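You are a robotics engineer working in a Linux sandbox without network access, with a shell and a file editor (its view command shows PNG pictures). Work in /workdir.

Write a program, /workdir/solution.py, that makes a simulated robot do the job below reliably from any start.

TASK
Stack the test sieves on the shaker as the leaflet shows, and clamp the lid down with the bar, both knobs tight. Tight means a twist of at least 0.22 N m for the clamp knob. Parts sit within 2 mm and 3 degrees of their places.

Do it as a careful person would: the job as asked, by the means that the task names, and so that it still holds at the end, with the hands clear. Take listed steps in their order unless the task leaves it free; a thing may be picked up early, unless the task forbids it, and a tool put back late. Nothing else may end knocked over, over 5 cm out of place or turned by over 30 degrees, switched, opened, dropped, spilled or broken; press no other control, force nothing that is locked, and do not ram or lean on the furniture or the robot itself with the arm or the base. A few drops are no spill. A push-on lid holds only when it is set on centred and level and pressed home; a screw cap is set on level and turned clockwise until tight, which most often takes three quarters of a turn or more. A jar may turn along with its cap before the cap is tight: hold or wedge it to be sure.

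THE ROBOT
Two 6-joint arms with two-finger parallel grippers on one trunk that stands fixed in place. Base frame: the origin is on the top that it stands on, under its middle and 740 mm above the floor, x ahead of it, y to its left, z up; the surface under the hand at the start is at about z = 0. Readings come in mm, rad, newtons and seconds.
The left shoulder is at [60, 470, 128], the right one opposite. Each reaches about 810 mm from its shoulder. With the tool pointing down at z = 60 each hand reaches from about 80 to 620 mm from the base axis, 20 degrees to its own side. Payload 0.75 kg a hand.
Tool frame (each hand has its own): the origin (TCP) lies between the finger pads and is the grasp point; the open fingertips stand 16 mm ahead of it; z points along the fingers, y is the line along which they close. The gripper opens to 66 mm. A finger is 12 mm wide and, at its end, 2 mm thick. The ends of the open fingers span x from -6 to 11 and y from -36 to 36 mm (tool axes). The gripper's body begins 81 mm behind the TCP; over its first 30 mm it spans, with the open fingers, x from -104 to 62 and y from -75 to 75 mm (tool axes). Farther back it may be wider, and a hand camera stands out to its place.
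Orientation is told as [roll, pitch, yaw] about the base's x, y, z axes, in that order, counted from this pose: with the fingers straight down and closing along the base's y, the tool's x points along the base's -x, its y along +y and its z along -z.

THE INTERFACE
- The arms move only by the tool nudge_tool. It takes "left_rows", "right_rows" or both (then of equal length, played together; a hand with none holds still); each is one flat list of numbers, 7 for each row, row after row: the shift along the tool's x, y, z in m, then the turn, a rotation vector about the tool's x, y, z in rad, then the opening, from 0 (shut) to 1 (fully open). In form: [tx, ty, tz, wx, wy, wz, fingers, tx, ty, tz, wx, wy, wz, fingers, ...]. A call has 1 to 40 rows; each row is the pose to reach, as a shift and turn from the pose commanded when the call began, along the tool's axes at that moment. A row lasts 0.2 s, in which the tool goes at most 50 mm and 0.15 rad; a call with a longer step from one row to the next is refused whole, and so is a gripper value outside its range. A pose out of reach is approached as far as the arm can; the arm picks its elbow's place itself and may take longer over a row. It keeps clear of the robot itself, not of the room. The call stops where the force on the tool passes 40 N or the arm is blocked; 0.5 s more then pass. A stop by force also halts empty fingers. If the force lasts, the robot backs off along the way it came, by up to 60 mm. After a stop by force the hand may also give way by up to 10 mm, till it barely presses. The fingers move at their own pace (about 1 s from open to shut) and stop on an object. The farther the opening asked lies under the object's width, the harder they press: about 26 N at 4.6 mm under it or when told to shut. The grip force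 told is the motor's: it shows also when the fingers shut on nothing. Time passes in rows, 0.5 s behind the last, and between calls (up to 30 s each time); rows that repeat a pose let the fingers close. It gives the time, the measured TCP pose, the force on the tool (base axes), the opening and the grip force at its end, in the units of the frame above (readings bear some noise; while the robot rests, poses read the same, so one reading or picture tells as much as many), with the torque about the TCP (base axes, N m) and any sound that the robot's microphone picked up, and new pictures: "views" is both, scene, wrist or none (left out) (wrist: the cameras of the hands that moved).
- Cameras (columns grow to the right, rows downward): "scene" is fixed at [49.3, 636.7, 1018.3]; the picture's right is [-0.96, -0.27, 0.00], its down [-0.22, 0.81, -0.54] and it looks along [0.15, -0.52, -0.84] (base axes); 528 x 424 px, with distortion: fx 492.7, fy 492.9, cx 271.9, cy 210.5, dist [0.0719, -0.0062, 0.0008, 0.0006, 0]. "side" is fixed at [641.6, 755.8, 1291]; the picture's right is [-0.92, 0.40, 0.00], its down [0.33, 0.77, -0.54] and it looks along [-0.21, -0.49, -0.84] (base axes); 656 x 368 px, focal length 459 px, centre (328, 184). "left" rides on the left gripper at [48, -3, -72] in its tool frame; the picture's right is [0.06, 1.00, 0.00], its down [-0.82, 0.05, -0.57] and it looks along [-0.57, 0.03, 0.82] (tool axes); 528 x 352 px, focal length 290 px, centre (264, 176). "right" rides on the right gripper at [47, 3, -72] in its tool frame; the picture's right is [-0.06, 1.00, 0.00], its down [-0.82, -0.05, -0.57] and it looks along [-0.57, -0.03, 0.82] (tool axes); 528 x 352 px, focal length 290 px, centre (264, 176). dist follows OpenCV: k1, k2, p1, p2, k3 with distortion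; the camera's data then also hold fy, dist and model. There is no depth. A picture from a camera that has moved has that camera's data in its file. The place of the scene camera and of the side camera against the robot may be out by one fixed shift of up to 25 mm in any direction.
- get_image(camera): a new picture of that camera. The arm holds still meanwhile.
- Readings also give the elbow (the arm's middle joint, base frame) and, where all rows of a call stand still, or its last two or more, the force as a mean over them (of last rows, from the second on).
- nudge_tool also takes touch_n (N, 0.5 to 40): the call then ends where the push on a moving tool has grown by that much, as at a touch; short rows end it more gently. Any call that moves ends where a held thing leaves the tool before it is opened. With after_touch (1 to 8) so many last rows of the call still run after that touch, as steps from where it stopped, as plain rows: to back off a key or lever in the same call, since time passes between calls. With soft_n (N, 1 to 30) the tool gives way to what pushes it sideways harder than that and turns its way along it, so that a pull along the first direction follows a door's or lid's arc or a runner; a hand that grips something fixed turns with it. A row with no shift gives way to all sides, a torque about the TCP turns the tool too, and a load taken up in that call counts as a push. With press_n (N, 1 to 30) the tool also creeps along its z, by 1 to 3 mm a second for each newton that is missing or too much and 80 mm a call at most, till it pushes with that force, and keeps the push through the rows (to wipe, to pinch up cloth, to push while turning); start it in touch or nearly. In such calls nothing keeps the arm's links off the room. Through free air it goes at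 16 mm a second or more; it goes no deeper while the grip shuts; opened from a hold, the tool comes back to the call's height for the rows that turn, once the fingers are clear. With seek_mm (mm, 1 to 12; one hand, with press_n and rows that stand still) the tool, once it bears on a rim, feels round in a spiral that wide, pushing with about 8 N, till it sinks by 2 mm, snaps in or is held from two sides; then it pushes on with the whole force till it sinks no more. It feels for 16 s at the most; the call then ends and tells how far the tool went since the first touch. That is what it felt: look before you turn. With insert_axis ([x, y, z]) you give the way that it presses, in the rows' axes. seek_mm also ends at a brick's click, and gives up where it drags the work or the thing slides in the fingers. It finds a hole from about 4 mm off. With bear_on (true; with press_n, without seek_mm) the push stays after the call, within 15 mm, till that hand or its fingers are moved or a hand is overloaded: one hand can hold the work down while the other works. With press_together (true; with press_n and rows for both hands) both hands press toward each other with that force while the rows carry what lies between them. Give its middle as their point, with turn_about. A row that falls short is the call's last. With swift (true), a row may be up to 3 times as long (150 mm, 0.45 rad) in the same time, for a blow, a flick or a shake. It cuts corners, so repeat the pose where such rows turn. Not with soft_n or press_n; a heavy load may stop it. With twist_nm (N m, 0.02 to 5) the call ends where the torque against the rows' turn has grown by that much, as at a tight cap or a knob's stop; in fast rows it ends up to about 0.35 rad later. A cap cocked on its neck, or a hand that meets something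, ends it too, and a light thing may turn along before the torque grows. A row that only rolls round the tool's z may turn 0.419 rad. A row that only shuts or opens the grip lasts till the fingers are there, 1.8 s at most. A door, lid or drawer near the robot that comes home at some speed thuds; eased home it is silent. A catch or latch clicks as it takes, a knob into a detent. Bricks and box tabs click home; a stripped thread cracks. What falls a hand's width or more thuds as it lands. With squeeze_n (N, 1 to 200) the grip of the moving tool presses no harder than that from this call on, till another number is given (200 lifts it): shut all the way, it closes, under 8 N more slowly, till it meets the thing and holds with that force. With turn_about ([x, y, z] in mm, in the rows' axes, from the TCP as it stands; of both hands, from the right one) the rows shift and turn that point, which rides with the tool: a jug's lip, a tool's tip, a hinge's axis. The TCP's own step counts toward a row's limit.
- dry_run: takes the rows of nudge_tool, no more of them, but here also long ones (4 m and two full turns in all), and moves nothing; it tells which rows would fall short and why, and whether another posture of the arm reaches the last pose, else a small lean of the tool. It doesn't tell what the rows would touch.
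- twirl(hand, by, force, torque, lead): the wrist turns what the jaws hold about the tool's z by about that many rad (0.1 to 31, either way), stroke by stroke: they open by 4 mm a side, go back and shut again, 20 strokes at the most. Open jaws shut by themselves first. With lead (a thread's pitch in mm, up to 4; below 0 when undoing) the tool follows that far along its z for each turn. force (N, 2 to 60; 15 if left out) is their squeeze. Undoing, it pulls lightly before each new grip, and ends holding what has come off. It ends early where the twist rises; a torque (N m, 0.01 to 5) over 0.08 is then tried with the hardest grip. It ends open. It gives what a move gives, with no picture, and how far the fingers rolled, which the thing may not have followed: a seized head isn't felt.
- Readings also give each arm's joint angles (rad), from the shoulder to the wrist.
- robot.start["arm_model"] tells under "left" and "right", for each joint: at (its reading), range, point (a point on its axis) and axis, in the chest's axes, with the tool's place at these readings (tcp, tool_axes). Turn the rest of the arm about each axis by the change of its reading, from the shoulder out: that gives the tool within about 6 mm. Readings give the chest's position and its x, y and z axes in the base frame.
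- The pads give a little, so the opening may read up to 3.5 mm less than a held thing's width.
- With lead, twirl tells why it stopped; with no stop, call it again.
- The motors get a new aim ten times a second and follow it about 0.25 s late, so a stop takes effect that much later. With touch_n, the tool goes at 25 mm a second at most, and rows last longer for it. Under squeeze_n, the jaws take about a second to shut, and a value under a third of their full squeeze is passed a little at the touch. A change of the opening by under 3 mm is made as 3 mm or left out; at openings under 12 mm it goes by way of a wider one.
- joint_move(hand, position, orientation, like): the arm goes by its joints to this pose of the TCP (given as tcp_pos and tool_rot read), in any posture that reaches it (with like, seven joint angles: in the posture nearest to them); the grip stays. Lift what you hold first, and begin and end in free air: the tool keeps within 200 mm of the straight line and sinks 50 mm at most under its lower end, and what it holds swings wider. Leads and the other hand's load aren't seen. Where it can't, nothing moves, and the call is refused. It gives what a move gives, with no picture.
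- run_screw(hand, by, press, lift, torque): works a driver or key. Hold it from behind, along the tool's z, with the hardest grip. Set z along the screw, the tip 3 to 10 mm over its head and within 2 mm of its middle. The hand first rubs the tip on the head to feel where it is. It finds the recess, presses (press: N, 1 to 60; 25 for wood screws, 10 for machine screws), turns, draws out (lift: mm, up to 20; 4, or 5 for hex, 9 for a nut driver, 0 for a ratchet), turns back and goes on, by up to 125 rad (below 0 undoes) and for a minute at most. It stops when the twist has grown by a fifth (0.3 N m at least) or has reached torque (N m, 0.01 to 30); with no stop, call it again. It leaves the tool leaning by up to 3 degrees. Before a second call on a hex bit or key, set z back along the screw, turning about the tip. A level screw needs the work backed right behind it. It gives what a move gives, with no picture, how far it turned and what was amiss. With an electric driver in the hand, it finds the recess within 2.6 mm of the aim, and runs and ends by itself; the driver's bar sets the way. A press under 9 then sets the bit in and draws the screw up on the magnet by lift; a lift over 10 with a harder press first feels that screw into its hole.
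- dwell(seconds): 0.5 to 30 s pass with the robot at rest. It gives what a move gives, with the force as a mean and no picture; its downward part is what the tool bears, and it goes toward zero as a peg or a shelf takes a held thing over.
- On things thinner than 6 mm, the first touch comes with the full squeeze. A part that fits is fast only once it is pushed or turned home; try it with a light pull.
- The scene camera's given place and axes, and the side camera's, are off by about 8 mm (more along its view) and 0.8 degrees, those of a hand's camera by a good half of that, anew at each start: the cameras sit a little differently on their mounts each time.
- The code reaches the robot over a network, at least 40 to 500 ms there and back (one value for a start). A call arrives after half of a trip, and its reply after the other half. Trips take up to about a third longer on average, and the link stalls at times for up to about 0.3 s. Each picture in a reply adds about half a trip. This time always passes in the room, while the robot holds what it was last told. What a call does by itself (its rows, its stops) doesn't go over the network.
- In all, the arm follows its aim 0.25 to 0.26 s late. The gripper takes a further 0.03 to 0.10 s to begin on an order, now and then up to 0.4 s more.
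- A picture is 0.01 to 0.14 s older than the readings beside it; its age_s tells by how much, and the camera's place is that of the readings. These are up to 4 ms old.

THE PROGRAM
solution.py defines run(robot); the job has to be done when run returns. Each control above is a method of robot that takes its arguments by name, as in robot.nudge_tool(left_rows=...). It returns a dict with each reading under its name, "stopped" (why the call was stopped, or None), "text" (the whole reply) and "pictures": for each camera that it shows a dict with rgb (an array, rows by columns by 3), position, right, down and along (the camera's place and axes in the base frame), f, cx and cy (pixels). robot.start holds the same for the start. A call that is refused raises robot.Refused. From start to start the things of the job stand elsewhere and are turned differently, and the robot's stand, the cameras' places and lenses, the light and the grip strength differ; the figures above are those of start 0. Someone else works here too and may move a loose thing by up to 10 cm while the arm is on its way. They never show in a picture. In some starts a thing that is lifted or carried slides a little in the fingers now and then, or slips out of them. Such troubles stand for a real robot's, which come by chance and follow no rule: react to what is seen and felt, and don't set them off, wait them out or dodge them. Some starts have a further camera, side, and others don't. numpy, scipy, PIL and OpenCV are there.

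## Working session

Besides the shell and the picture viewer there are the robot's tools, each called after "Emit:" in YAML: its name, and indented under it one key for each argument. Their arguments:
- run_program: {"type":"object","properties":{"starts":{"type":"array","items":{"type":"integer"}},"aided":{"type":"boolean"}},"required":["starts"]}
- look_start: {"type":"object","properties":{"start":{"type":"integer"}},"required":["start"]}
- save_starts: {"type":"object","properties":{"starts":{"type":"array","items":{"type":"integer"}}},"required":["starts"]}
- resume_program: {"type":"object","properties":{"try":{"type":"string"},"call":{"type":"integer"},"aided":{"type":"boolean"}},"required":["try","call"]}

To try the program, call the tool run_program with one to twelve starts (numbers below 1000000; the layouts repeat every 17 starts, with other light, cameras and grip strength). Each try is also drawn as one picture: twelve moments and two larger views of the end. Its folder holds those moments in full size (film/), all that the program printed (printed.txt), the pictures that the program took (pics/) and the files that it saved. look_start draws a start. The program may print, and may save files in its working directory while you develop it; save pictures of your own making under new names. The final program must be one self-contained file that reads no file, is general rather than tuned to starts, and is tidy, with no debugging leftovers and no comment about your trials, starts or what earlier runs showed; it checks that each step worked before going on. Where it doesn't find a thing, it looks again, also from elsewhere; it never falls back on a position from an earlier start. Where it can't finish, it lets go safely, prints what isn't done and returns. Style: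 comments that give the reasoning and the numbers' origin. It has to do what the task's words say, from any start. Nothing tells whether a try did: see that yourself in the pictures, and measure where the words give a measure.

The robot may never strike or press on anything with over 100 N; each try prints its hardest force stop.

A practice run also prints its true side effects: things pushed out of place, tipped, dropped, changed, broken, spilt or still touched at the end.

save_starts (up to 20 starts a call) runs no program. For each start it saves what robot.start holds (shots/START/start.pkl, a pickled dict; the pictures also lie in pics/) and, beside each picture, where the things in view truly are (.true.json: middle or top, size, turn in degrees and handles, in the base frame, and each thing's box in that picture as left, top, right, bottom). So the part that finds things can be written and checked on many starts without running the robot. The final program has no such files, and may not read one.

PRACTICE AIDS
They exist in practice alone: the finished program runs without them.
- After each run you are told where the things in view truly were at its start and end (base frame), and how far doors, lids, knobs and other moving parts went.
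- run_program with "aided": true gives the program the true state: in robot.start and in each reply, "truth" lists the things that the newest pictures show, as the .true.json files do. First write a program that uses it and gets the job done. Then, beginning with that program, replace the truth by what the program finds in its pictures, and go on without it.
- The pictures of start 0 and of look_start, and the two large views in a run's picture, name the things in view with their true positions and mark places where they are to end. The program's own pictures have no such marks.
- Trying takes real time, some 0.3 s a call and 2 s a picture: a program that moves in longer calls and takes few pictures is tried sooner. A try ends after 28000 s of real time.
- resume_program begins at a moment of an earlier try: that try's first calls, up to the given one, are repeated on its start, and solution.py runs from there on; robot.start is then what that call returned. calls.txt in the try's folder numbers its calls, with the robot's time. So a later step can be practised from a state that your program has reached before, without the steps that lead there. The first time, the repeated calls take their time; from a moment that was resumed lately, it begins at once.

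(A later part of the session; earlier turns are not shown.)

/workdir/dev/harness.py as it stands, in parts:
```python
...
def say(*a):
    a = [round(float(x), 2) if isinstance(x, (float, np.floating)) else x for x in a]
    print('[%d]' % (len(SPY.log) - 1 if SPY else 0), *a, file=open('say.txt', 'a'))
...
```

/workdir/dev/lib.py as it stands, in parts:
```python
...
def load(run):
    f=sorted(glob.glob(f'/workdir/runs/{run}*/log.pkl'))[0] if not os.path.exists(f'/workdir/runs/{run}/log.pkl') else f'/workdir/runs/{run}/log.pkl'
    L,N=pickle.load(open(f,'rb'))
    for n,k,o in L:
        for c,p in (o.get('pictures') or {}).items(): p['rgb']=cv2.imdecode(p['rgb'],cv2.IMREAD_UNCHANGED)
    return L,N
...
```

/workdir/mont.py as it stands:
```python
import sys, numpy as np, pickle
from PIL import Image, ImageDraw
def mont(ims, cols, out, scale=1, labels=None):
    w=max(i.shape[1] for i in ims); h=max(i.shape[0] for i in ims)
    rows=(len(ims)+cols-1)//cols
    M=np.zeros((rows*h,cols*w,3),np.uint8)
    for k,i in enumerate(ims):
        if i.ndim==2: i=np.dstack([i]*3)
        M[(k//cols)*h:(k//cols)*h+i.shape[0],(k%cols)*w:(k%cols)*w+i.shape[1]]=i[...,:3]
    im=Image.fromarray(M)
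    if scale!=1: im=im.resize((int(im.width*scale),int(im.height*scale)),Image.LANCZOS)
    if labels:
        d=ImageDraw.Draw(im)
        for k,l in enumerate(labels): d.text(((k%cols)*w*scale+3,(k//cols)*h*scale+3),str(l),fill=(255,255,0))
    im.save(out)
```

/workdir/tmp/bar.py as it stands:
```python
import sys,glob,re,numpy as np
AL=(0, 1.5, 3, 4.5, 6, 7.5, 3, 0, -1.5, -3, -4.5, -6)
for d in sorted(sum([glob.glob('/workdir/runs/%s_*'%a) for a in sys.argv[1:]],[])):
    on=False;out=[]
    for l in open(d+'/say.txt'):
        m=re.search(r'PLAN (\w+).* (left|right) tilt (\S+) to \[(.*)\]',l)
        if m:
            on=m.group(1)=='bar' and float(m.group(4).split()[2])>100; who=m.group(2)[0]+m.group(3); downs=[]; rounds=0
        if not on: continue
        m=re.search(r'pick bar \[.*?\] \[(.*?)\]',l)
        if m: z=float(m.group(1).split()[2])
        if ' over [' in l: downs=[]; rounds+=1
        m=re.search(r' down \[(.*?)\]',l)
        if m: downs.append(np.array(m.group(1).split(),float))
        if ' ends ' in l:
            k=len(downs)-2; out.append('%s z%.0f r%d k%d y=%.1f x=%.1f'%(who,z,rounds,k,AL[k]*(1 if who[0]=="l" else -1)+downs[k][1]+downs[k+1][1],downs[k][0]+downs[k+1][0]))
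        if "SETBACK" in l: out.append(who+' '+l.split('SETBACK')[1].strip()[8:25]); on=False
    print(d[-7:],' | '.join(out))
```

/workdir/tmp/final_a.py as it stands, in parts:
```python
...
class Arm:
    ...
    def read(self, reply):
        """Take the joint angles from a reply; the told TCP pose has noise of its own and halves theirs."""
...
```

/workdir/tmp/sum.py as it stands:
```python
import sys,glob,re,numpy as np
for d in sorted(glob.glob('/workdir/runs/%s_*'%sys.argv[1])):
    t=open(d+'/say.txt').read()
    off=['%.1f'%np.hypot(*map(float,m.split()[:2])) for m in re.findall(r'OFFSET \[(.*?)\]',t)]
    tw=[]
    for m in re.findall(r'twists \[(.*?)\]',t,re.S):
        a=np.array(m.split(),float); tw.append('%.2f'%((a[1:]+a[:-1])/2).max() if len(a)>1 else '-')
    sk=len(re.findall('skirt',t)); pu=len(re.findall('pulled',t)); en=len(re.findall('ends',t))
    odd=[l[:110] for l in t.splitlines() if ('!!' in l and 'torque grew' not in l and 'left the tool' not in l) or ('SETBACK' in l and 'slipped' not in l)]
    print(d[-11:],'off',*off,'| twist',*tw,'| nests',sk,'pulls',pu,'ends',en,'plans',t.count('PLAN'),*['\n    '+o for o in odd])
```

Emit:
run_program:
  starts: [114,107,122,123,124,125]

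```text
start 114: the program ran to its end; ended at 1788 s after 646 calls; force stops 0; side effects: none; picture: runs/064_start114/film.png
truly, at the start (base frame, mm): sieve pan middle [255.0, -212.0, 14.0], turned 5.0 degrees; test sieve middle [188.0, 159.0, 14.0], turned -146.0 degrees; test sieve middle [190.0, -334.0, 14.0], turned -85.0 degrees; test sieve middle [466.0, 416.0, 14.0], turned 169.0 degrees; test sieve middle [139.0, -15.0, 14.0], turned -27.0 degrees; test sieve middle [264.0, 473.0, 14.0], turned 63.0 degrees; test sieve middle [293.0, 328.0, 14.0], turned 174.0 degrees; sieve lid middle [297.0, -401.0, 13.0], turned -171.0 degrees; clamp bar middle [483.0, -245.0, 20.0], turned -98.0 degrees; clamp knob middle [402.0, 294.0, 10.0], turned -135.0 degrees; clamp knob middle [303.0, 185.0, 10.0], turned -20.0 degrees; bar rest middle [483.0, -245.0, 7.0], turned -98.0 degrees; leaflet middle [643.0, -25.0, 133.0], turned -87.0 degrees
truly, at the end (base frame, mm): sieve pan middle [329.0, 20.0, 56.0], turned 157.0 degrees; test sieve middle [328.0, 19.0, 76.0], turned 13.0 degrees; test sieve middle [329.0, 19.0, 96.0], turned 54.0 degrees; test sieve middle [328.0, 19.0, 116.0], turned -101.0 degrees; test sieve middle [329.0, 19.0, 136.0], turned -177.0 degrees; test sieve middle [329.0, 20.0, 156.0], turned 122.0 degrees; test sieve middle [328.0, 20.0, 176.0], turned -66.0 degrees; sieve lid middle [328.0, 21.0, 195.0], turned 39.0 degrees; clamp bar middle [328.0, 19.0, 214.0], turned -90.0 degrees; clamp knob middle [328.0, 98.0, 230.0], turned 24.0 degrees; clamp knob middle [328.0, -58.0, 230.0], turned 70.0 degrees; bar rest middle [482.0, -245.0, 7.0], turned -98.0 degrees; sealed pellet jar middle [658.0, -540.0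, 63.0], turned -85.0 degrees
The sieves are stacked and the lid is clamped.

start 107: the program ran to its end; ended at 1870 s after 689 calls; force stops 1, the hardest at 40 N; side effects: none; picture: runs/064_start107/film.png
truly, at the start (base frame, mm): sieve pan middle [299.0, -192.0, 14.0], turned 175.0 degrees; test sieve middle [516.0, 377.0, 14.0], turned -177.0 degrees; test sieve middle [217.0, -325.0, 14.0], turned -49.0 degrees; test sieve middle [406.0, 437.0, 14.0], turned 100.0 degrees; test sieve middle [178.0, -172.0, 14.0], turned 138.0 degrees; test sieve middle [132.0, 322.0, 14.0], turned -166.0 degrees; test sieve middle [178.0, 5.0, 14.0], turned 59.0 degrees; sieve lid middle [369.0, -381.0, 13.0], turned 50.0 degrees; clamp bar middle [483.0, -35.0, 6.0], turned 102.0 degrees; clamp knob middle [448.0, 266.0, 10.0], turned -166.0 degrees; clamp knob middle [251.0, 405.0, 10.0], turned -25.0 degrees; bar rest middle [463.0, -230.0, 7.0], turned -90.0 degrees; leaflet middle [645.0, -65.0, 133.0], turned -88.0 degrees
truly, at the end (base frame, mm): sieve pan middle [328.0, 19.0, 56.0], turned 16.0 degrees; test sieve middle [328.0, 19.0, 76.0], turned -55.0 degrees; test sieve middle [328.0, 19.0, 96.0], turned 104.0 degrees; test sieve middle [328.0, 19.0, 116.0], turned -101.0 degrees; test sieve middle [329.0, 19.0, 136.0], turned -21.0 degrees; test sieve middle [329.0, 19.0, 156.0], turned 17.0 degrees; test sieve middle [328.0, 19.0, 176.0], turned -22.0 degrees; sieve lid middle [328.0, 19.0, 195.0], turned -20.0 degrees; clamp bar middle [327.0, 21.0, 214.0], turned 90.0 degrees; clamp knob middle [328.0, -58.0, 230.0], turned -101.0 degrees; clamp knob middle [328.0, 98.0, 230.0], turned 49.0 degrees; bar rest middle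 [463.0, -230.0, 7.0], turned -90.0 degrees; sealed pellet jar middle [658.0, -540.0, 63.0], turned -85.0 degrees
The sieves are stacked and the lid is clamped.

start 122: the program ran to its end; ended at 1663 s after 711 calls; force stops 0; side effects: none; picture: runs/064_start122/film.png
truly, at the start (base frame, mm): sieve pan middle [363.0, -58.0, 14.0], turned 179.0 degrees; test sieve middle [105.0, 158.0, 14.0], turned 76.0 degrees; test sieve middle [165.0, 38.0, 14.0], turned 121.0 degrees; test sieve middle [572.0, 511.0, 14.0], turned -66.0 degrees; test sieve middle [167.0, -248.0, 14.0], turned 142.0 degrees; test sieve middle [336.0, 529.0, 14.0], turned -56.0 degrees; test sieve middle [383.0, 332.0, 14.0], turned 1.0 degrees; sieve lid middle [289.0, -177.0, 13.0], turned 7.0 degrees; clamp bar middle [473.0, -171.0, 20.0], turned -91.0 degrees; clamp knob middle [217.0, 400.0, 10.0], turned -14.0 degrees; clamp knob middle [280.0, 305.0, 10.0], turned -73.0 degrees; bar rest middle [473.0, -171.0, 7.0], turned -91.0 degrees; leaflet middle [666.0, 137.0, 133.0], turned -88.0 degrees
truly, at the end (base frame, mm): sieve pan middle [328.0, 119.0, 56.0], turned -164.0 degrees; test sieve middle [327.0, 120.0, 76.0], turned 56.0 degrees; test sieve middle [328.0, 120.0, 96.0], turned 83.0 degrees; test sieve middle [328.0, 120.0, 116.0], turned -17.0 degrees; test sieve middle [328.0, 120.0, 136.0], turned 52.0 degrees; test sieve middle [328.0, 120.0, 156.0], turned -65.0 degrees; test sieve middle [328.0, 120.0, 176.0], turned 62.0 degrees; sieve lid middle [328.0, 120.0, 195.0], turned -38.0 degrees; clamp bar middle [328.0, 120.0, 214.0], turned 90.0 degrees; clamp knob middle [328.0, 198.0, 230.0], turned 58.0 degrees; clamp knob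 middle [328.0, 42.0, 230.0], turned 179.0 degrees; sealed pellet jar middle [638.0, -540.0, 63.0], turned -84.0 degrees; sealed pellet jar middle [658.0, -440.0, 63.0], turned -85.0 degrees
the lid is not where it was; trying again
The sieves are stacked and the lid is clamped.

start 123: the program ran to its end; ended at 1915 s after 685 calls; force stops 0; side effects: none; picture: runs/064_start123/film.png
truly, at the start (base frame, mm): sieve pan middle [337.0, -286.0, 14.0], turned -18.0 degrees; test sieve middle [212.0, -231.0, 14.0], turned -34.0 degrees; test sieve middle [246.0, -419.0, 14.0], turned 56.0 degrees; test sieve middle [412.0, 279.0, 14.0], turned 84.0 degrees; test sieve middle [153.0, 18.0, 14.0], turned 163.0 degrees; test sieve middle [275.0, 331.0, 14.0], turned -90.0 degrees; test sieve middle [401.0, 133.0, 14.0], turned 176.0 degrees; sieve lid middle [360.0, -455.0, 13.0], turned 176.0 degrees; clamp bar middle [563.0, -397.0, 8.0], turned -13.0 degrees; clamp knob middle [547.0, 240.0, 10.0], turned 179.0 degrees; clamp knob middle [476.0, -44.0, 10.0], turned 6.0 degrees; bar rest middle [476.0, -389.0, 7.0], turned -70.0 degrees
truly, at the end (base frame, mm): sieve pan middle [328.0, -79.0, 56.0], turned -148.0 degrees; test sieve middle [328.0, -79.0, 76.0], turned 156.0 degrees; test sieve middle [328.0, -79.0, 96.0], turned -135.0 degrees; test sieve middle [328.0, -80.0, 116.0], turned -66.0 degrees; test sieve middle [328.0, -80.0, 136.0], turned -158.0 degrees; test sieve middle [328.0, -79.0, 156.0], turned -2.0 degrees; test sieve middle [328.0, -80.0, 176.0], turned -130.0 degrees; sieve lid middle [328.0, -80.0, 195.0], turned 75.0 degrees; clamp bar middle [328.0, -80.0, 214.0], turned 90.0 degrees; clamp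 knob middle [328.0, -2.0, 230.0], turned 156.0 degrees; clamp knob middle [328.0, -158.0, 230.0], turned -25.0 degrees; bar rest middle [476.0, -389.0, 7.0], turned -70.0 degrees
The sieves are stacked and the lid is clamped.

start 124: the program ran to its end; ended at 1739 s after 699 calls; force stops 0; side effects: none; picture: runs/064_start124/film.png
truly, at the start (base frame, mm): sieve pan middle [299.0, -192.0, 14.0], turned 175.0 degrees; test sieve middle [516.0, 377.0, 14.0], turned -177.0 degrees; test sieve middle [217.0, -325.0, 14.0], turned -49.0 degrees; test sieve middle [406.0, 437.0, 14.0], turned 100.0 degrees; test sieve middle [178.0, -172.0, 14.0], turned 138.0 degrees; test sieve middle [132.0, 322.0, 14.0], turned -166.0 degrees; test sieve middle [178.0, 5.0, 14.0], turned 59.0 degrees; sieve lid middle [369.0, -381.0, 13.0], turned 50.0 degrees; clamp bar middle [483.0, -35.0, 6.0], turned 102.0 degrees; clamp knob middle [448.0, 266.0, 10.0], turned -166.0 degrees; clamp knob middle [251.0, 405.0, 10.0], turned -25.0 degrees; bar rest middle [463.0, -230.0, 7.0], turned -90.0 degrees; leaflet middle [645.0, -65.0, 133.0], turned -88.0 degrees
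truly, at the end (base frame, mm): sieve pan middle [328.0, 20.0, 56.0], turned 17.0 degrees; test sieve middle [328.0, 20.0, 76.0], turned -57.0 degrees; test sieve middle [328.0, 19.0, 96.0], turned 95.0 degrees; test sieve middle [328.0, 19.0, 116.0], turned -158.0 degrees; test sieve middle [328.0, 19.0, 136.0], turned -25.0 degrees; test sieve middle [329.0, 19.0, 156.0], turned 15.0 degrees; test sieve middle [329.0, 19.0, 176.0], turned 123.0 degrees; sieve lid middle [329.0, 20.0, 195.0], turned -41.0 degrees; clamp bar middle [328.0, 20.0, 214.0], turned 90.0 degrees; clamp knob middle [328.0, -58.0, 230.0], turned -114.0 degrees; clamp knob middle [328.0, 98.0, 230.0], turned 63.0 degrees; bar rest middle [463.0, -230.0, 7.0], turned -90.0 degrees; sealed pellet jar middle [658.0, -540.0, 63.0], turned -85.0 degrees
the yellow sieve is not where it was; trying again
The sieves are stacked and the lid is clamped.

start 125: the program ran to its end; ended at 1646 s after 692 calls; force stops 0; side effects: none; picture: runs/064_start125/film.png
truly, at the start (base frame, mm): sieve pan middle [326.0, -92.0, 14.0], turned -7.0 degrees; test sieve middle [121.0, 187.0, 14.0], turned -135.0 degrees; test sieve middle [283.0, -346.0, 14.0], turned -19.0 degrees; test sieve middle [469.0, 454.0, 14.0], turned -65.0 degrees; test sieve middle [190.0, -34.0, 14.0], turned 72.0 degrees; test sieve middle [268.0, 366.0, 14.0], turned 76.0 degrees; test sieve middle [482.0, 37.0, 14.0], turned -11.0 degrees; sieve lid middle [319.0, -211.0, 13.0], turned -81.0 degrees; clamp bar middle [519.0, -221.0, 9.0], turned -42.0 degrees; clamp knob middle [457.0, 554.0, 10.0], turned 4.0 degrees; clamp knob middle [169.0, 318.0, 10.0], turned 83.0 degrees; bar rest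 middle [478.0, -172.0, 7.0], turned -99.0 degrees
truly, at the end (base frame, mm): sieve pan middle [329.0, 120.0, 56.0], turned 42.0 degrees; test sieve middle [329.0, 120.0, 76.0], turned 15.0 degrees; test sieve middle [328.0, 120.0, 96.0], turned -119.0 degrees; test sieve middle [327.0, 120.0, 116.0], turned 26.0 degrees; test sieve middle [328.0, 120.0, 136.0], turned 51.0 degrees; test sieve middle [328.0, 120.0, 156.0], turned 138.0 degrees; test sieve middle [327.0, 120.0, 176.0], turned 28.0 degrees; sieve lid middle [328.0, 120.0, 195.0], turned -81.0 degrees; clamp bar middle [327.0, 120.0, 214.0], turned 90.0 degrees; clamp knob middle [328.0, 198.0, 230.0], turned -124.0 degrees; clamp knob middle [328.0, 42.0, 230.0], turned -145.0 degrees; sealed pellet jar middle [638.0, -540.0, 63.0], turned -84.0 degrees; sealed pellet jar middle [658.0, -440.0, 63.0], turned -85.0 degrees
The sieves are stacked and the lid is clamped.
```

```bash
cd /workdir && python tmp/sum.py 064; python tmp/bar.py 064; grep -v "share.*iv" runs/064_start107/say.txt | grep -n -B14 -A10 '!!.*force\|!!.*40' | cut -c1-230 | head -60
```

```text
64_start107 off 1.0 0.4 0.3 0.8 | twist 0.51 0.17 0.48 0.51 0.51 | nests 8 pulls 2 ends 1 plans 13 
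    [601]    !! nudge_tool stopped in row 3 (right hand): the force on the tool passed its limit at 40 N (the read
64_start114 off 0.9 0.7 0.8 | twist 0.43 0.43 0.48 0.53 | nests 8 pulls 2 ends 1 plans 12
64_start122 off 0.6 0.1 0.5 | twist 0.43 0.44 0.53 0.42 | nests 8 pulls 2 ends 1 plans 14 
    [299] SETBACK the lid is not where it was
64_start123 off 0.4 0.3 0.1 | twist 0.46 0.48 0.54 0.43 | nests 8 pulls 2 ends 1 plans 11
64_start124 off 1.0 0.5 0.9 1.2 | twist 0.46 0.43 0.42 0.44 | nests 9 pulls 2 ends 1 plans 14 
    [147] SETBACK the yellow sieve is not where it was
64_start125 off 0.4 0.4 0.6 | twist 0.47 0.47 0.43 0.48 | nests 8 pulls 2 ends 1 plans 13
tart107 l30 z-0 r1 k3 y=2.9 x=-0.8
tart114 r20 z15 r1 k3 y=-3.0 x=0.7
tart122 l0 z1 r1 k1 y=2.4 x=0.3
tart123 r0 z5 r1 k0 y=-0.6 x=0.3
tart124 l30 z-1 r1 k0 y=-0.1 x=0.6
tart125 l0 z0 r1 k0 y=1.7 x=-0.2
300-[519]     down [ 0.24 -0.36  1.43  0.23 -0.1  -0.32]
301-[520]    start [0. 0. 0.] [-0.13 -0.21 -0.13]
302-[521]    pulled: rise 0.13
303-[524] checkpoint knob on 524
304-[524] STROKE right 44 tilt 0.0 [ 0.98  0.53  0.74  0.05  1.87 -2.68] [0.98 0.53 0.74 0.05 1.87 2.69]
305-[534]    stroke 5.38 None 34.4 [ 0.45  1.04 -0.26] 0.01
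306-[541]    stroke 10.75 None 34.4 [ 0.37  0.6  -0.84] 0.03
307-[550]    stroke 16.12 None 34.5 [ 0.5   0.83 -0.21] 0.0
308-[557]    stroke 21.5 None 35.3 [ 0.07 -0.46  0.27] 0.07
309-[565]    stroke 26.88 None 35.4 [ 0.1  -0.09  0.23] 0.01
310-[574]    stroke 32.25 None 34.6 [ 0.01 -0.3  -1.37] 0.06
311-[581]    stroke 37.62 None 34.4 [ 0.16 -0.14  0.56] 0.05
312-[587]    !! nudge_tool stopped in row 6 (right hand): the torque grew by the amount asked; the commanded pose is now the measured one []
313-[587]    stroke 38.25 stopped in row 6 (ri 34.5 [-0.32  0.01  0.83] -0.21
314:[601]    !! nudge_tool stopped in row 3 (right hand): the force on the tool passed its limit at 40 N (the readings are from after the stop); the commanded pose is now the measured one []
315-[601]    twists [0.   0.16 0.08 0.12 0.22]
316-[608]    !! nudge_tool stopped in row 4 (right hand): the torque grew by the amount asked; the commanded pose is now the measured one []
317-[608]    stroke 38.62 stopped in row 4 (ri 35.0 [0.64 0.12 2.3 ] -0.12
318-[636]    twists [ 0.    0.24  0.31  0.32  0.24 -0.07  0.22  0.24  0.27  0.28  0.46  0.51]
319-[638] checkpoint screw the right knob down 638
320-[638] STROKE left 43 tilt 0.0 [0.94 0.37 1.01 0.02 1.77 2.6 ] [ 0.94  0.37  1.01  0.02  1.77 -2.65]
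321-[640]    route 18 [[-29, 451, 327], [31, 243, 326], [0, 78, 270]]
322-[649]    !! nudge_tool stopped in row 2 (left hand): the torque grew by the amount asked; the commanded pose is now the measured one []
323-[649]    stroke 37.75 stopped in row 2 (le 34.6 [ 0.24 -0.54 -0.35] -0.17
324-[660]    twists [0.   0.32 0.47 0.54]
```

```bash
cd /workdir && cat > tmp/fs.py <<'E'
exec(open('/workdir/dev/lib.py').read())
L,N=load('064_start107')
for i in range(586,640):
    n,k,o=L[i]
    if 'right_tcp_pos' in o:
        print(i,n[:5],o['time_s'],np.array(o['right_tcp_pos']),np.degrees(o['right_tool_rot']).round(1),'F',np.array(o['right_force']),'T',np.array(o['right_ft_torque']),'w',o['right_width'],o['right_grasp_force'], {a:b for a,b in k.items() if 'rows' not in a and a!='seconds'})
print(L[601][2]['text'][:900])
E
python tmp/fs.py | cut -c1-200
```

```text
586 nudge 1649.0 [326.6 -60.4 247.9] [  -2.2   -1.1 -149.3] F [ 7.6 11.2  8.8] T [-0.37  0.21 -0.02] w 35.3 9.4 {'squeeze_n': 10.0}
587 nudge 1651.7 [326.4 -60.1 247.5] [ -1.2  -2.3 172.6] F [-4.2 -5.9  0. ] T [ 0.31 -0.1  -0.21] w 34.5 9.0 {'twist_nm': 0.12}
588 nudge 1653.6 [326.4 -60.1 247.6] [ -1.3  -2.3 173.1] F [-1.4 -3.2 -2.4] T [ 0.08  0.01 -0.02] w 56.4 0.0 {}
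589 nudge 1656.2 [327.5 -60.1 250. ] [  -2.4   -0.5 -149.1] F [ 9.8 14.4  6.4] T [-0.16  0.02 -0.03] w 56.4 0.0 {}
590 nudge 1658.2 [326.3 -61.2 250.6] [  -2.4   -0.9 -149. ] F [ -5.6  -7.9 -11.4] T [ 0.35 -0.19  0.  ] w 56.4 0.1 {}
591 nudge 1660.2 [326.8 -60.2 245.8] [  -2.3   -1.1 -149.4] F [14.9 21.7 11.2] T [-0.24  0.24  0.03] w 56.4 0.0 {}
592 nudge 1662.0 [326.5 -60.4 245.4] [  -2.3   -1.1 -149.4] F [-2.4 -2.2 -5.7] T [ 0.13 -0.06  0.  ] w 34.5 33.2 {'squeeze_n': 200}
593 nudge 1663.4 [326.2 -60.6 245.5] [  -2.1   -1.2 -151. ] F [-12.5 -17.8 -19.6] T [ 0.32 -0.43  0.11] w 34.4 32.9 {}
594 dwell 1664.7 [326.2 -60.6 245.5] [  -2.1   -1.3 -151.1] F [-11.5 -15.9 -19.7] T [ 0.33 -0.39  0.14] w 34.4 31.9 {}
595 nudge 1666.2 [326.3 -60.6 245.6] [  -2.1   -1.4 -153.5] F [16.3 22.4 12.3] T [-0.17  0.4   0.1 ] w 34.1 31.8 {}
596 dwell 1667.6 [326.3 -60.6 245.6] [  -2.1   -1.4 -153.6] F [15.1 22.   9. ] T [-0.17  0.42  0.1 ] w 34.1 31.4 {}
597 nudge 1669.0 [326.2 -60.6 245.7] [  -2.    -1.5 -155.7] F [2.4 3.5 0.7] T [-0.16  0.37  0.19] w 34.0 30.4 {}
598 dwell 1670.3 [326.1 -60.6 245.7] [  -2.    -1.5 -155.8] F [4.5 6.5 0.5] T [0.06 0.3  0.12] w 34.0 31.4 {}
599 nudge 1671.7 [326.1 -60.6 245.8] [  -1.9   -1.7 -157.8] F [-1.3 -2.1 -5. ] T [0.06 0.18 0.36] w 33.9 31.1 {}
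600 dwell 1673.1 [326.  -60.6 245.8] [  -1.9   -1.7 -158.2] F [-1.  -3.8 -5.3] T [0.27 0.08 0.21] w 33.9 30.7 {}
601 nudge 1674.5 [326.  -60.6 245.9] [  -1.8   -1.8 -159.9] F [-0.2 -0.4  0.3] T [ 0.07  0.18 -0.01] w 33.9 30.3 {}
602 nudge 1676.5 [326.  -60.6 245.9] [  -1.8   -1.8 -159.9] F [-0.5 -0.9 -0.4] T [0.01 0.04 0.02] w 55.9 0.0 {}
603 nudge 1678.2 [326.7 -60.2 249.6] [  -2.4   -0.8 -149.6] F [ -3.8  -6.5 -10. ] T [ 0.32 -0.2  -0.01] w 55.9 0.0 {}
604 nudge 1680.2 [326.4 -60.7 249.5] [  -2.3   -0.9 -149.6] F [12.2 18.   8.6] T [-0.31  0.28  0.03] w 55.9 0.1 {}
605 nudge 1682.2 [326.5 -60.6 249.2] [  -2.4   -0.9 -149.6] F [-4.6 -5.7 -9. ] T [ 0.23 -0.22 -0.05] w 55.9 0.1 {}
606 nudge 1684.3 [327.6 -60.7 247.6] [  -2.2   -0.9 -149.7] F [ 4.3  5.6 -1.3] T [ 0.36 -0.11  0.04] w 55.9 0.0 {}
607 nudge 1687.1 [326.9 -60.5 248.1] [  -2.4   -0.9 -149.7] F [-4.4 -5.7 -7.7] T [ 0.41 -0.22 -0.02] w 35.4 8.6 {'squeeze_n': 10.0}
608 nudge 1689.3 [327.2 -60.2 248.9] [  -2.    -1.4 -170. ] F [-2.  -3.  -0.1] T [-0.12  0.14 -0.12] w 35.0 10.7 {'twist_nm': 0.12}
609 nudge 1691.1 [327.3 -60.2 248.9] [  -2.    -1.4 -169.4] F [-2.8 -3.6 -2.5] T [ 0.09  0.   -0.03] w 55.8 0.3 {}
610 nudge 1693.1 [326.5 -60.7 252. ] [  -2.5   -0.6 -148.6] F [ -6.1  -9.3 -10.2] T [ 0.31 -0.29 -0.05] w 55.8 0.0 {}
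611 nudge 1695.2 [326.1 -61.1 251.1] [  -2.4   -0.9 -149. ] F [ -7.1 -11.1 -11.4] T [ 0.37 -0.15 -0.03] w 55.8 0.1 {}
612 nudge 1697.2 [326.6 -60.3 249.8] [  -2.5   -0.7 -149.5] F [ 9.  12.7  7.8] T [-0.18  0.18  0.04] w 55.8 0.1 {}
613 nudge 1699.2 [326.4 -61.2 246.4] [  -2.1   -1.2 -149.6] F [ -7.4  -9.2 -11.1] T [ 0.34 -0.28 -0.01] w 55.8 0.0 {}
614 nudge 1701.0 [326.2 -60.5 246.6] [  -2.3   -1.1 -149.5] F [-4.7 -6.1 -6.7] T [ 0.41 -0.14  0.01] w 34.8 33.3 {'squeeze_n': 200}
615 nudge 1702.4 [326.2 -60.5 246.7] [  -2.3   -1.2 -150.5] F [ -6.3 -11.7 -12.2] T [ 0.54 -0.13  0.33] w 34.8 33.3 {}
616 dwell 1703.8 [326.2 -60.5 246.7] [  -2.3   -1.2 -150.8] F [ -6.3 -11.3  -9.7] T [ 0.47 -0.23  0.22] w 34.8 32.7 {}
617 nudge 1705.2 [326.  -60.6 246.7] [  -2.2   -1.3 -152.8] F [ -8.5 -14.1 -13. ] T [ 0.35 -0.17  0.33] w 34.8 33.4 {}
618 dwell 1706.6 [326.  -60.6 246.7] [  -2.2   -1.3 -153.1] F [ -7.4 -12.3 -12.1] T [ 0.47 -0.16  0.29] w 34.8 33.2 {}
619 nudge 1708.0 [325.9 -60.6 246.8] [  -2.1   -1.4 -155.3] F [ -7.7 -13.5 -14.3] T [ 0.46 -0.2   0.34] w 34.7 33.2 {}
620 dwell 1709.3 [325.9 -60.6 246.8] [  -2.    -1.5 -155.5] F [ -8.6 -12.8 -13.6] T [ 0.44 -0.17  0.3 ] w 34.7 33.1 {}
621 nudge 1710.7 [325.9 -60.5 246.9] [  -1.9   -1.6 -158. ] F [-14.8 -23.5 -27.1] T [ 0.42 -0.19  0.27] w 34.5 33.0 {}
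622 dwell 1712.0 [325.8 -60.5 246.9] [  -1.9   -1.6 -158.3] F [-13.4 -22.4 -26.7] T [ 0.53 -0.11  0.22] w 34.5 32.6 {}
623 nudge 1713.4 [326.2 -60.4 246.9] [  -1.9   -1.6 -160.4] F [14.8 21.6 15. ] T [-0.64  0.08  0.18] w 34.3 33.1 {}
624 dwell 1714.8 [326.4 -60.4 246.9] [  -1.9   -1.6 -161.2] F [13.9 20.9 13.5] T [-0.63  0.13 -0.04] w 34.1 32.6 {}
625 nudge 1716.2 [326.2 -60.4 247. ] [  -1.9   -1.6 -162.8] F [ -9.3 -16.3 -14.2] T [ 0.33 -0.16  0.28] w 34.0 32.5 {}
626 dwell 1717.6 [326.2 -60.4 247. ] [  -1.9   -1.6 -163. ] F [ -8.8 -15.5 -11.6] T [ 0.49 -0.06  0.2 ] w 34.0 33.2 {}
627 nudge 1719.0 [326.1 -60.4 247.1] [  -1.8   -1.7 -164.9] F [ -9.5 -14.9 -16.9] T [ 0.39 -0.14  0.35] w 33.8 33.6 {}
628 dwell 1720.3 [326.1 -60.4 247.1] [  -1.8   -1.7 -165.2] F [7.2 9.1 2. ] T [-0.36  0.16  0.26] w 33.8 33.4 {}
629 nudge 1721.7 [326.1 -60.4 247.1] [  -1.7   -1.7 -166.9] F [ -8.2 -12.4 -11.8] T [ 0.4  -0.12  0.48] w 33.8 32.8 {}
630 dwell 1723.0 [326.1 -60.3 247.1] [  -1.7   -1.8 -167.2] F [ 7.6 11.7  3.6] T [-0.67  0.09  0.3 ] w 33.8 32.8 {}
631 nudge 1724.4 [326.2 -60.4 247.2] [  -1.6   -1.9 -169.2] F [-4.1 -7.7 -7.8] T [ 0.36 -0.02  0.56] w 33.8 32.8 {}
632 dwell 1725.7 [326.3 -60.4 247.2] [  -1.6   -1.9 -169.6] F [ 8.1 12.1  3.5] T [-0.56  0.06  0.3 ] w 33.8 32.7 {}
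633 nudge 1727.1 [326.2 -60.4 247.2] [  -1.6   -1.9 -171. ] F [ -5.5 -11.  -12.8] T [ 0.51 -0.11  0.61] w 33.8 32.9 {}
634 dwell 1728.4 [326.2 -60.4 247.2] [  -1.6   -1.9 -171.5] F [ -6.2 -10.  -12.9] T [ 0.57 -0.1   0.44] w 33.8 32.5 {}
635 nudge 1729.8 [326.4 -60.3 247.2] [  -1.5   -1.9 -173.3] F [ -7.1 -12.7 -17.6] T [ 0.33 -0.14  0.66] w 33.8 32.8 {}
636 dwell 1731.2 [326.5 -60.3 247.2] [  -1.5   -1.9 -173.9] F [ -6.  -11.3 -16.4] T [ 0.26 -0.02  0.5 ] w 33.8 32.5 {}
637 nudge 1733.1 [326.2 -60.1 247.5] [  -1.5   -2.  -175.5] F [ 7.  10.1  5.1] T [-0.4   0.13  0.03] w 55.8 0.0 {'squeeze_n': 200}
638 nudge 1735.9 [324.9 -63.  281.8] [  -2.3   -1.2 -175. ] F [-12.5 -17.7 -15.3] T [ 0.34 -0.18  0.04] w 55.8 0.0 {}
639 nudge 1741.4 [ 301.8 -472.8  325.5] [ 0.7 -0.6 85.9] F [1.1 0.4 1.4] T [-0.08  0.1  -0.01] w 55.8 0.0 {}
time_s: 1674.5
left_tcp_pos: [299.7, 469.9, 326.2]
left_tool_rot: [0.003, 0.0, 1.494]
left_force: [-0.1, -0.1, -0.7]
left_ft_torque: [0.02, 0.02, -0.03]
left_width: 55.8
left_grasp_force: 0.0
left_joint angles: [0.0, -0.34, 0.0, 1.588, 0.002, 1.897, 1.492]
left_elbow: [16.1, 470.0, 431.0]
right_tcp_pos: [326.0, -60.6, 245.9]
right_tool_rot: [-0.031, -0.032, -2.791]
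right_force: [-0.2, -0.4, 0.3]
right_ft_torque: [0.07, 0.18, -0.01]
right_width: 33.9
right_grasp_force: 30.3
right_joint angles: [0.977, 0.529, 0.0, 0.742, 0.045, 1.876, -2.503]
right_elbow: [173.9, -301.9, 357.1]
right joints allow a turn about the tool's z of: [5.411, -0.524]
chest position: [0.0, 0.0, 128.0]
chest axes: [[1.0, 0.0, 0.0], [0.0, 1.0, 0.0], [0.0, 0.0, 1.0]]
stops so far: 1, the hardest at 40 N
stopped in row 3 (right hand): the force on the tool passed its limit at 40 N (the readings are from after the stop);
```

```bash
cd /workdir && cat > tmp/slips.py <<'E'
import glob,re,pickle,numpy as np,os
n=0
for d in sorted(glob.glob('/workdir/runs/0[2-6]*')):
    if not os.path.exists(d+'/say.txt'): continue
    t=open(d+'/say.txt').read(); n+='checkpoint survey' in t
    for m in re.finditer(r'\[(\d+)\] SETBACK the (.*?) slipped',t):
        i=int(m.group(1))
        try:
            L,N=pickle.load(open(d+'/log.pkl','rb')); o=L[i][2]; a='left' if 'left_rows' in L[i][1] else 'right'; p=o[a+'_tcp_pos']
        except Exception as e: p=None
        print(d[-12:],i,m.group(2),p, re.findall(r'PLAN \w+ .*?to (\[.*?\])',t[:m.start()])[-1:])
print(n,'runs')
E
python tmp/slips.py; df -h /workdir | tail -1
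```

```text
s/021_start0 232 orange sieve [449.7, -71.9, 67.6] ['[  0.   0. 162.]']
s/023_start1 142 yellow sieve [357.2, -220.9, 81.8] ['[ 0.  0. 82.]']
s/023_start4 213 green sieve [315.4, 330.7, 72.9] ['[  0.   0. 142.]']
/024_start11 171 blue sieve [432.4, 382.1, 116.4] ['[  0.   0. 102.]']
/024_start11 205 red sieve [239.0, -112.5, 67.8] ['[  0.   0. 122.]']
/024_start11 245 green sieve [398.5, 422.0, 112.1] ['[  0.   0. 142.]']
s/024_start3 127 purple sieve [135.1, 134.2, 77.5] ['[ 0.  0. 62.]']
s/024_start3 139 purple sieve [112.1, 188.6, 79.6] ['[ 0.  0. 62.]']
s/024_start3 400 bar [325.3, -77.6, 69.2] ['[ -50. -175.    0.]']
s/024_start3 723 knob [320.4, 47.6, 282.5] ['[  0. -78. 228.]']
s/024_start6 330 lid [318.6, -209.1, 68.9] ['[ -75. -175.    0.]']
s/024_start8 321 knob [277.1, 44.3, 251.7] ['[  0.  78. 228.]']
s/024_start9 182 blue sieve [349.4, 497.5, 73.5] ['[  0.   0. 102.]']
/027_start25 169 blue sieve [386.9, 165.4, 66.0] ['[  0.   0. 102.]']
/037_start59 183 blue sieve [361.6, 185.9, 62.7] ['[  0.   0. 102.]']
/037_start59 294 lid [235.9, -410.2, 73.5] ['[  0.   0. 182.]']
/043_start64 94 pan [371.5, -62.0, 77.8] ['[ 0.  0. 42.]']
/043_start64 133 purple sieve [166.8, 188.4, 74.3] ['[ 0.  0. 62.]']
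/043_start64 148 purple sieve [193.2, 154.8, 130.2] ['[ 0.  0. 62.]']
/044_start72 150 yellow sieve [272.4, -419.9, 83.9] ['[ 0.  0. 82.]']
/044_start72 186 blue sieve [387.9, 308.1, 79.2] ['[  0.   0. 102.]']
/044_start75 141 yellow sieve [194.4, -70.3, 86.7] ['[ 0.  0. 82.]']
/045_start77 90 pan [161.3, -64.2, 97.0] ['[ 0.  0. 42.]']
/045_start90 123 purple sieve [550.3, 359.1, 74.2] ['[ 0.  0. 62.]']
/051_start80 268 lid [373.3, -339.2, 86.8] ['[  0.   0. 182.]']
/051_start81 202 blue sieve [442.3, 360.0, 87.8] ['[  0.   0. 102.]']
/051_start81 323 lid [327.5, 126.0, 229.4] ['[  0.   0. 182.]']
/053_start88 328 bar [476.6, -178.3, 74.6] ['[ -50. -175.    0.]']
/053_start89 137 yellow sieve [273.7, -455.4, 75.4] ['[ 0.  0. 82.]']
/054_start94 389 bar [330.0, 122.1, 265.4] ['[  0.   0. 208.]']
/054_start96 202 blue sieve [427.0, 494.4, 75.0] ['[  0.   0. 102.]']
055_start105 263 orange sieve [412.8, 304.3, 76.6] ['[  0.   0. 162.]']
061_start109 295 lid [253.3, -58.8, 69.6] ['[  0.   0. 182.]']
063_start112 145 purple sieve [194.0, 17.3, 77.8] ['[ 0.  0. 62.]']
122 runs
/dev/vda        252G   12G   70G  14% /
```

```bash
cd /workdir && for a in "024_start3 723" "024_start8 321"; do set -- $a; grep -v "share.*iv" runs/$1/say.txt | awk -F'[][]' -v i=$2 '$2>=i-8 && $2<=i+40' | cut -c1-170 | head -24; cat runs/$1/printed.txt | tail -4; done; grep -h -i "knob" runs/0[3-6]*/printed.txt | sort | uniq -c
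```

```text
[715]    width 34.4 28.3
[716]    !! nudge_tool stopped in row 7 (left hand): the force on the tool passed its limit at 40 N (the readings are from after the stop); the commanded pose is now the 
[717]   hold  [41. 46.] w 34.1 [-0.28  0.18  1.22  0.03  1.28 -0.02] share 0.68
[717]   bring 10.14 [ 1.02  0.44  0.88 -0.01  1.67 -2.78]
[717]    route 18 [[-1, -78, 246], [-1, -77, 265]]
[719]   hold SLID [32. 49.] w 34.7 [-1.21  0.07  3.5  -0.21  4.27 -0.2 ] share 0.71
[723]    !! nudge_tool stopped in row 4 (left hand): the held thing left the tool; the commanded pose is now the measured one []
[723] SETBACK the knob slipped out of the fingers
[763] checkpoint failure 763
the bar slipped out of the fingers; trying again
the knob isn't down on the bar; trying again
the knob slipped out of the fingers; trying again
Stopped: the knob is nowhere to be seen.  Not done: screw the right knob tight; check the left knob again.
[318]    over [-0.26  0.1   5.98] down [-0.52  0.97  1.99 -0.16 -0.23 -0.12]
[320]    eased [ -2.68 -10.15  -0.3  -57.76   0.3   -0.02] top [-2.58  6.77  0.  ] share 0.63
[321] SETBACK the knob slipped out of the fingers
the knob slipped out of the fingers; trying again
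Stopped: the knob is nowhere to be seen.  Not done: screw the left knob tight; screw the right knob tight; check the left knob again.
      1 Stopped: SVD did not converge.  Not done: screw the right knob down; make sure that both knobs are tight.
      1 Stopped: the purple sieve could not be put in its place.  Not done: set the purple sieve on; set the yellow sieve on; set the blue sieve on; set the red sieve on; set the green sieve on; set the orange sieve on; set the lid on; lay the bar over the lid; screw the left knob down; screw the right knob down; make sure that both knobs are tight.
      3 the knob can't be lined up as it is held; trying again
      3 the knob is not where it was; trying again
```

Emit:
run_program:
  starts: [126,127,128,129,130,131]

```text
start 126: the program ran to its end; ended at 1629 s after 680 calls; force stops 0; side effects: none; picture: runs/065_start126/film.png
truly, at the start (base frame, mm): sieve pan middle [145.0, 49.0, 14.0], turned -13.0 degrees; test sieve middle [159.0, 223.0, 14.0], turned 103.0 degrees; test sieve middle [127.0, -159.0, 14.0], turned 76.0 degrees; test sieve middle [394.0, 426.0, 14.0], turned -19.0 degrees; test sieve middle [323.0, -135.0, 14.0], turned 6.0 degrees; test sieve middle [239.0, 446.0, 14.0], turned 114.0 degrees; test sieve middle [451.0, 279.0, 14.0], turned -85.0 degrees; sieve lid middle [424.0, -289.0, 13.0], turned 5.0 degrees; clamp bar middle [575.0, -222.0, 6.0], turned 63.0 degrees; clamp knob middle [467.0, 77.0, 10.0], turned 53.0 degrees; clamp knob middle [339.0, 302.0, 10.0], turned -7.0 degrees; sealed pellet jar middle [638.0, -540.0, 63.0], turned -84.0 degrees; sealed pellet jar middle [658.0, -440.0, 63.0], turned -85.0 degrees; leaflet middle [644.0, 150.0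, 133.0], turned -84.0 degrees
truly, at the end (base frame, mm): sieve pan middle [328.0, 120.0, 56.0], turned -32.0 degrees; test sieve middle [328.0, 120.0, 76.0], turned -98.0 degrees; test sieve middle [327.0, 120.0, 96.0], turned -23.0 degrees; test sieve middle [328.0, 119.0, 116.0], turned -160.0 degrees; test sieve middle [328.0, 120.0, 136.0], turned -102.0 degrees; test sieve middle [328.0, 120.0, 156.0], turned 127.0 degrees; test sieve middle [328.0, 120.0, 176.0], turned -44.0 degrees; sieve lid middle [328.0, 120.0, 195.0], turned 43.0 degrees; clamp bar middle [328.0, 120.0, 214.0], turned -90.0 degrees; clamp knob middle [328.0, 42.0, 230.0], turned 45.0 degrees; clamp knob middle [328.0, 198.0, 230.0], turned 2.0 degrees; sealed pellet jar middle [638.0, -540.0, 63.0], turned -84.0 degrees; sealed pellet jar middle [658.0, -440.0, 63.0], turned -85.0 degrees
The sieves are stacked and the lid is clamped.

start 127: the program ran to its end; ended at 1721 s after 652 calls; force stops 0; side effects: none; picture: runs/065_start127/film.png
truly, at the start (base frame, mm): sieve pan middle [234.0, -182.0, 14.0], turned -1.0 degrees; test sieve middle [68.0, 146.0, 14.0], turned -173.0 degrees; test sieve middle [185.0, -295.0, 14.0], turned -156.0 degrees; test sieve middle [395.0, 206.0, 14.0], turned 3.0 degrees; test sieve middle [110.0, -132.0, 14.0], turned -85.0 degrees; test sieve middle [206.0, 386.0, 14.0], turned -62.0 degrees; test sieve middle [202.0, 153.0, 14.0], turned -4.0 degrees; sieve lid middle [230.0, -415.0, 13.0], turned -10.0 degrees; clamp bar middle [408.0, -216.0, 15.0], turned -95.0 degrees; clamp knob middle [405.0, -57.0, 10.0], turned 40.0 degrees; clamp knob middle [309.0, 239.0, 10.0], turned 85.0 degrees; bar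 rest middle [417.0, -330.0, 7.0], turned -93.0 degrees; leaflet middle [592.0, -99.0, 133.0], turned -93.0 degrees
truly, at the end (base frame, mm): sieve pan middle [278.0, -30.0, 56.0], turned 142.0 degrees; test sieve middle [278.0, -30.0, 76.0], turned -177.0 degrees; test sieve middle [278.0, -30.0, 96.0], turned 142.0 degrees; test sieve middle [278.0, -30.0, 116.0], turned 150.0 degrees; test sieve middle [278.0, -30.0, 136.0], turned -65.0 degrees; test sieve middle [278.0, -30.0, 156.0], turned 76.0 degrees; test sieve middle [278.0, -30.0, 176.0], turned 47.0 degrees; sieve lid middle [278.0, -30.0, 195.0], turned -110.0 degrees; clamp bar middle [279.0, -29.0, 214.0], turned -90.0 degrees; clamp knob middle [278.0, -108.0, 230.0], turned -58.0 degrees; clamp knob middle [278.0, 48.0, 230.0], turned 145.0 degrees; bar rest middle [417.0, -330.0, 7.0], turned -93.0 degrees; sealed pellet jar middle [608.0, -590.0, 63.0], turned -85.0 degrees; sealed pellet jar middle [588.0, -690.0, 63.0], turned -84.0 degrees
the blue sieve is not where it was; trying again
The sieves are stacked and the lid is clamped.

start 128: the program ran to its end; ended at 1811 s after 704 calls; force stops 0; side effects: none; picture: runs/065_start128/film.png
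truly, at the start (base frame, mm): sieve pan middle [111.0, -131.0, 14.0], turned 160.0 degrees; test sieve middle [444.0, 339.0, 14.0], turned -88.0 degrees; test sieve middle [249.0, -114.0, 14.0], turned -22.0 degrees; test sieve middle [372.0, 461.0, 14.0], turned 77.0 degrees; test sieve middle [291.0, -238.0, 14.0], turned 160.0 degrees; test sieve middle [224.0, 482.0, 14.0], turned 20.0 degrees; test sieve middle [164.0, 75.0, 14.0], turned 18.0 degrees; sieve lid middle [576.0, -166.0, 13.0], turned 94.0 degrees; clamp bar middle [442.0, -286.0, 14.0], turned 87.0 degrees; clamp knob middle [504.0, 481.0, 10.0], turned -145.0 degrees; clamp knob middle [445.0, 127.0, 10.0], turned 116.0 degrees; bar rest middle [452.0, -168.0, 7.0], turned -96.0 degrees
truly, at the end (base frame, mm): sieve pan middle [328.0, 119.0, 56.0], turned 60.0 degrees; test sieve middle [328.0, 120.0, 76.0], turned 161.0 degrees; test sieve middle [327.0, 120.0, 96.0], turned 99.0 degrees; test sieve middle [328.0, 120.0, 116.0], turned -173.0 degrees; test sieve middle [328.0, 120.0, 136.0], turned 58.0 degrees; test sieve middle [327.0, 120.0, 156.0], turned 21.0 degrees; test sieve middle [327.0, 120.0, 176.0], turned 88.0 degrees; sieve lid middle [328.0, 119.0, 195.0], turned -86.0 degrees; clamp bar middle [328.0, 119.0, 214.0], turned 90.0 degrees; clamp knob middle [328.0, 198.0, 230.0], turned 46.0 degrees; clamp knob middle [328.0, 42.0, 230.0], turned 143.0 degrees; sealed pellet jar middle [638.0, -540.0, 63.0], turned -84.0 degrees; sealed pellet jar middle [658.0, -440.0, 63.0], turned -85.0 degrees
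The sieves are stacked and the lid is clamped.

start 129: the program ran to its end; ended at 1639 s after 677 calls; force stops 0; side effects: none; picture: runs/065_start129/film.png
truly, at the start (base frame, mm): sieve pan middle [308.0, -83.0, 14.0], turned 84.0 degrees; test sieve middle [164.0, 41.0, 14.0], turned 145.0 degrees; test sieve middle [89.0, -103.0, 14.0], turned 103.0 degrees; test sieve middle [346.0, 356.0, 14.0], turned -179.0 degrees; test sieve middle [228.0, -219.0, 14.0], turned -83.0 degrees; test sieve middle [331.0, 494.0, 14.0], turned 118.0 degrees; test sieve middle [129.0, 304.0, 14.0], turned 11.0 degrees; sieve lid middle [421.0, -308.0, 13.0], turned 157.0 degrees; clamp bar middle [392.0, -167.0, 15.0], turned -4.0 degrees; clamp knob middle [424.0, 273.0, 10.0], turned 135.0 degrees; clamp knob middle [46.0, 293.0, 10.0], turned 91.0 degrees; bar rest middle [465.0, -117.0, 7.0], turned -92.0 degrees; leaflet middle [608.0, 65.0, 133.0], turned -91.0 degrees
truly, at the end (base frame, mm): sieve pan middle [328.0, 121.0, 56.0], turned -38.0 degrees; test sieve middle [328.0, 120.0, 76.0], turned -63.0 degrees; test sieve middle [328.0, 120.0, 96.0], turned -7.0 degrees; test sieve middle [328.0, 120.0, 116.0], turned 11.0 degrees; test sieve middle [329.0, 119.0, 136.0], turned -63.0 degrees; test sieve middle [329.0, 120.0, 156.0], turned 135.0 degrees; test sieve middle [328.0, 120.0, 176.0], turned 113.0 degrees; sieve lid middle [328.0, 120.0, 195.0], turned -13.0 degrees; clamp bar middle [329.0, 120.0, 214.0], turned 90.0 degrees; clamp knob middle [328.0, 42.0, 230.0], turned -127.0 degrees; clamp knob middle [328.0, 198.0, 230.0], turned 171.0 degrees; sealed pellet jar middle [638.0, -540.0, 63.0], turned -84.0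 degrees; sealed pellet jar middle [658.0, -440.0, 63.0], turned -85.0 degrees
The sieves are stacked and the lid is clamped.

start 130: the program ran to its end; ended at 1667 s after 670 calls; force stops 0; side effects: none; picture: runs/065_start130/film.png
truly, at the start (base frame, mm): sieve pan middle [87.0, 139.0, 14.0], turned -158.0 degrees; test sieve middle [160.0, 295.0, 14.0], turned -93.0 degrees; test sieve middle [208.0, -214.0, 14.0], turned -110.0 degrees; test sieve middle [457.0, 518.0, 14.0], turned 122.0 degrees; test sieve middle [222.0, -80.0, 14.0], turned 150.0 degrees; test sieve middle [305.0, 574.0, 14.0], turned -146.0 degrees; test sieve middle [316.0, 319.0, 14.0], turned -80.0 degrees; sieve lid middle [321.0, -214.0, 13.0], turned -85.0 degrees; clamp bar middle [320.0, -337.0, 6.0], turned -24.0 degrees; clamp knob middle [413.0, -4.0, 10.0], turned -143.0 degrees; clamp knob middle [201.0, 409.0, 10.0], turned -128.0 degrees; sealed pellet jar middle [588.0, -540.0, 63.0], turned -84.0 degrees; leaflet middle [611.0, 102.0, 133.0], turned -88.0 degrees; sealed pellet jar middle [608.0, -440.0, 63.0], turned -85.0 degrees
truly, at the end (base frame, mm): sieve pan middle [278.0, 120.0, 56.0], turned -168.0 degrees; test sieve middle [277.0, 120.0, 76.0], turned -11.0 degrees; test sieve middle [278.0, 120.0, 96.0], turned 171.0 degrees; test sieve middle [279.0, 119.0, 116.0], turned 65.0 degrees; test sieve middle [278.0, 119.0, 136.0], turned 65.0 degrees; test sieve middle [278.0, 119.0, 156.0], turned -113.0 degrees; test sieve middle [278.0, 119.0, 176.0], turned -77.0 degrees; sieve lid middle [279.0, 120.0, 195.0], turned -154.0 degrees; clamp bar middle [277.0, 120.0, 214.0], turned 90.0 degrees; clamp knob middle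 [278.0, 42.0, 230.0], turned -160.0 degrees; clamp knob middle [278.0, 198.0, 230.0], turned -66.0 degrees; sealed pellet jar middle [588.0, -540.0, 63.0], turned -84.0 degrees; sealed pellet jar middle [608.0, -440.0, 63.0], turned -85.0 degrees
The sieves are stacked and the lid is clamped.

start 131: the program ran to its end; ended at 1615 s after 643 calls; force stops 0; side effects: none; picture: runs/065_start131/film.png
truly, at the start (base frame, mm): sieve pan middle [255.0, -211.0, 14.0], turned 5.0 degrees; test sieve middle [188.0, 159.0, 14.0], turned -146.0 degrees; test sieve middle [190.0, -334.0, 14.0], turned -85.0 degrees; test sieve middle [466.0, 416.0, 14.0], turned 169.0 degrees; test sieve middle [139.0, -14.0, 14.0], turned -27.0 degrees; test sieve middle [263.0, 473.0, 14.0], turned 63.0 degrees; test sieve middle [293.0, 328.0, 14.0], turned 174.0 degrees; sieve lid middle [298.0, -401.0, 13.0], turned -171.0 degrees; clamp bar middle [483.0, -245.0, 20.0], turned -98.0 degrees; clamp knob middle [402.0, 295.0, 10.0], turned -135.0 degrees; clamp knob middle [303.0, 186.0, 10.0], turned -19.0 degrees; bar rest middle [483.0, -245.0, 7.0], turned -98.0 degrees
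truly, at the end (base frame, mm): sieve pan middle [328.0, 19.0, 56.0], turned 144.0 degrees; test sieve middle [328.0, 19.0, 76.0], turned 12.0 degrees; test sieve middle [328.0, 19.0, 96.0], turned 55.0 degrees; test sieve middle [328.0, 19.0, 116.0], turned 50.0 degrees; test sieve middle [328.0, 20.0, 136.0], turned -178.0 degrees; test sieve middle [328.0, 20.0, 156.0], turned 122.0 degrees; test sieve middle [328.0, 20.0, 176.0], turned -25.0 degrees; sieve lid middle [328.0, 21.0, 195.0], turned 109.0 degrees; clamp bar middle [328.0, 20.0, 214.0], turned -90.0 degrees; clamp knob middle [328.0, 98.0, 230.0], turned 14.0 degrees; clamp knob middle [328.0, -58.0, 230.0], turned 72.0 degrees; bar rest middle [482.0, -245.0, 7.0], turned -97.0 degrees; sealed pellet jar middle [658.0, -540.0, 63.0], turned -85.0 degrees
The sieves are stacked and the lid is clamped.
```

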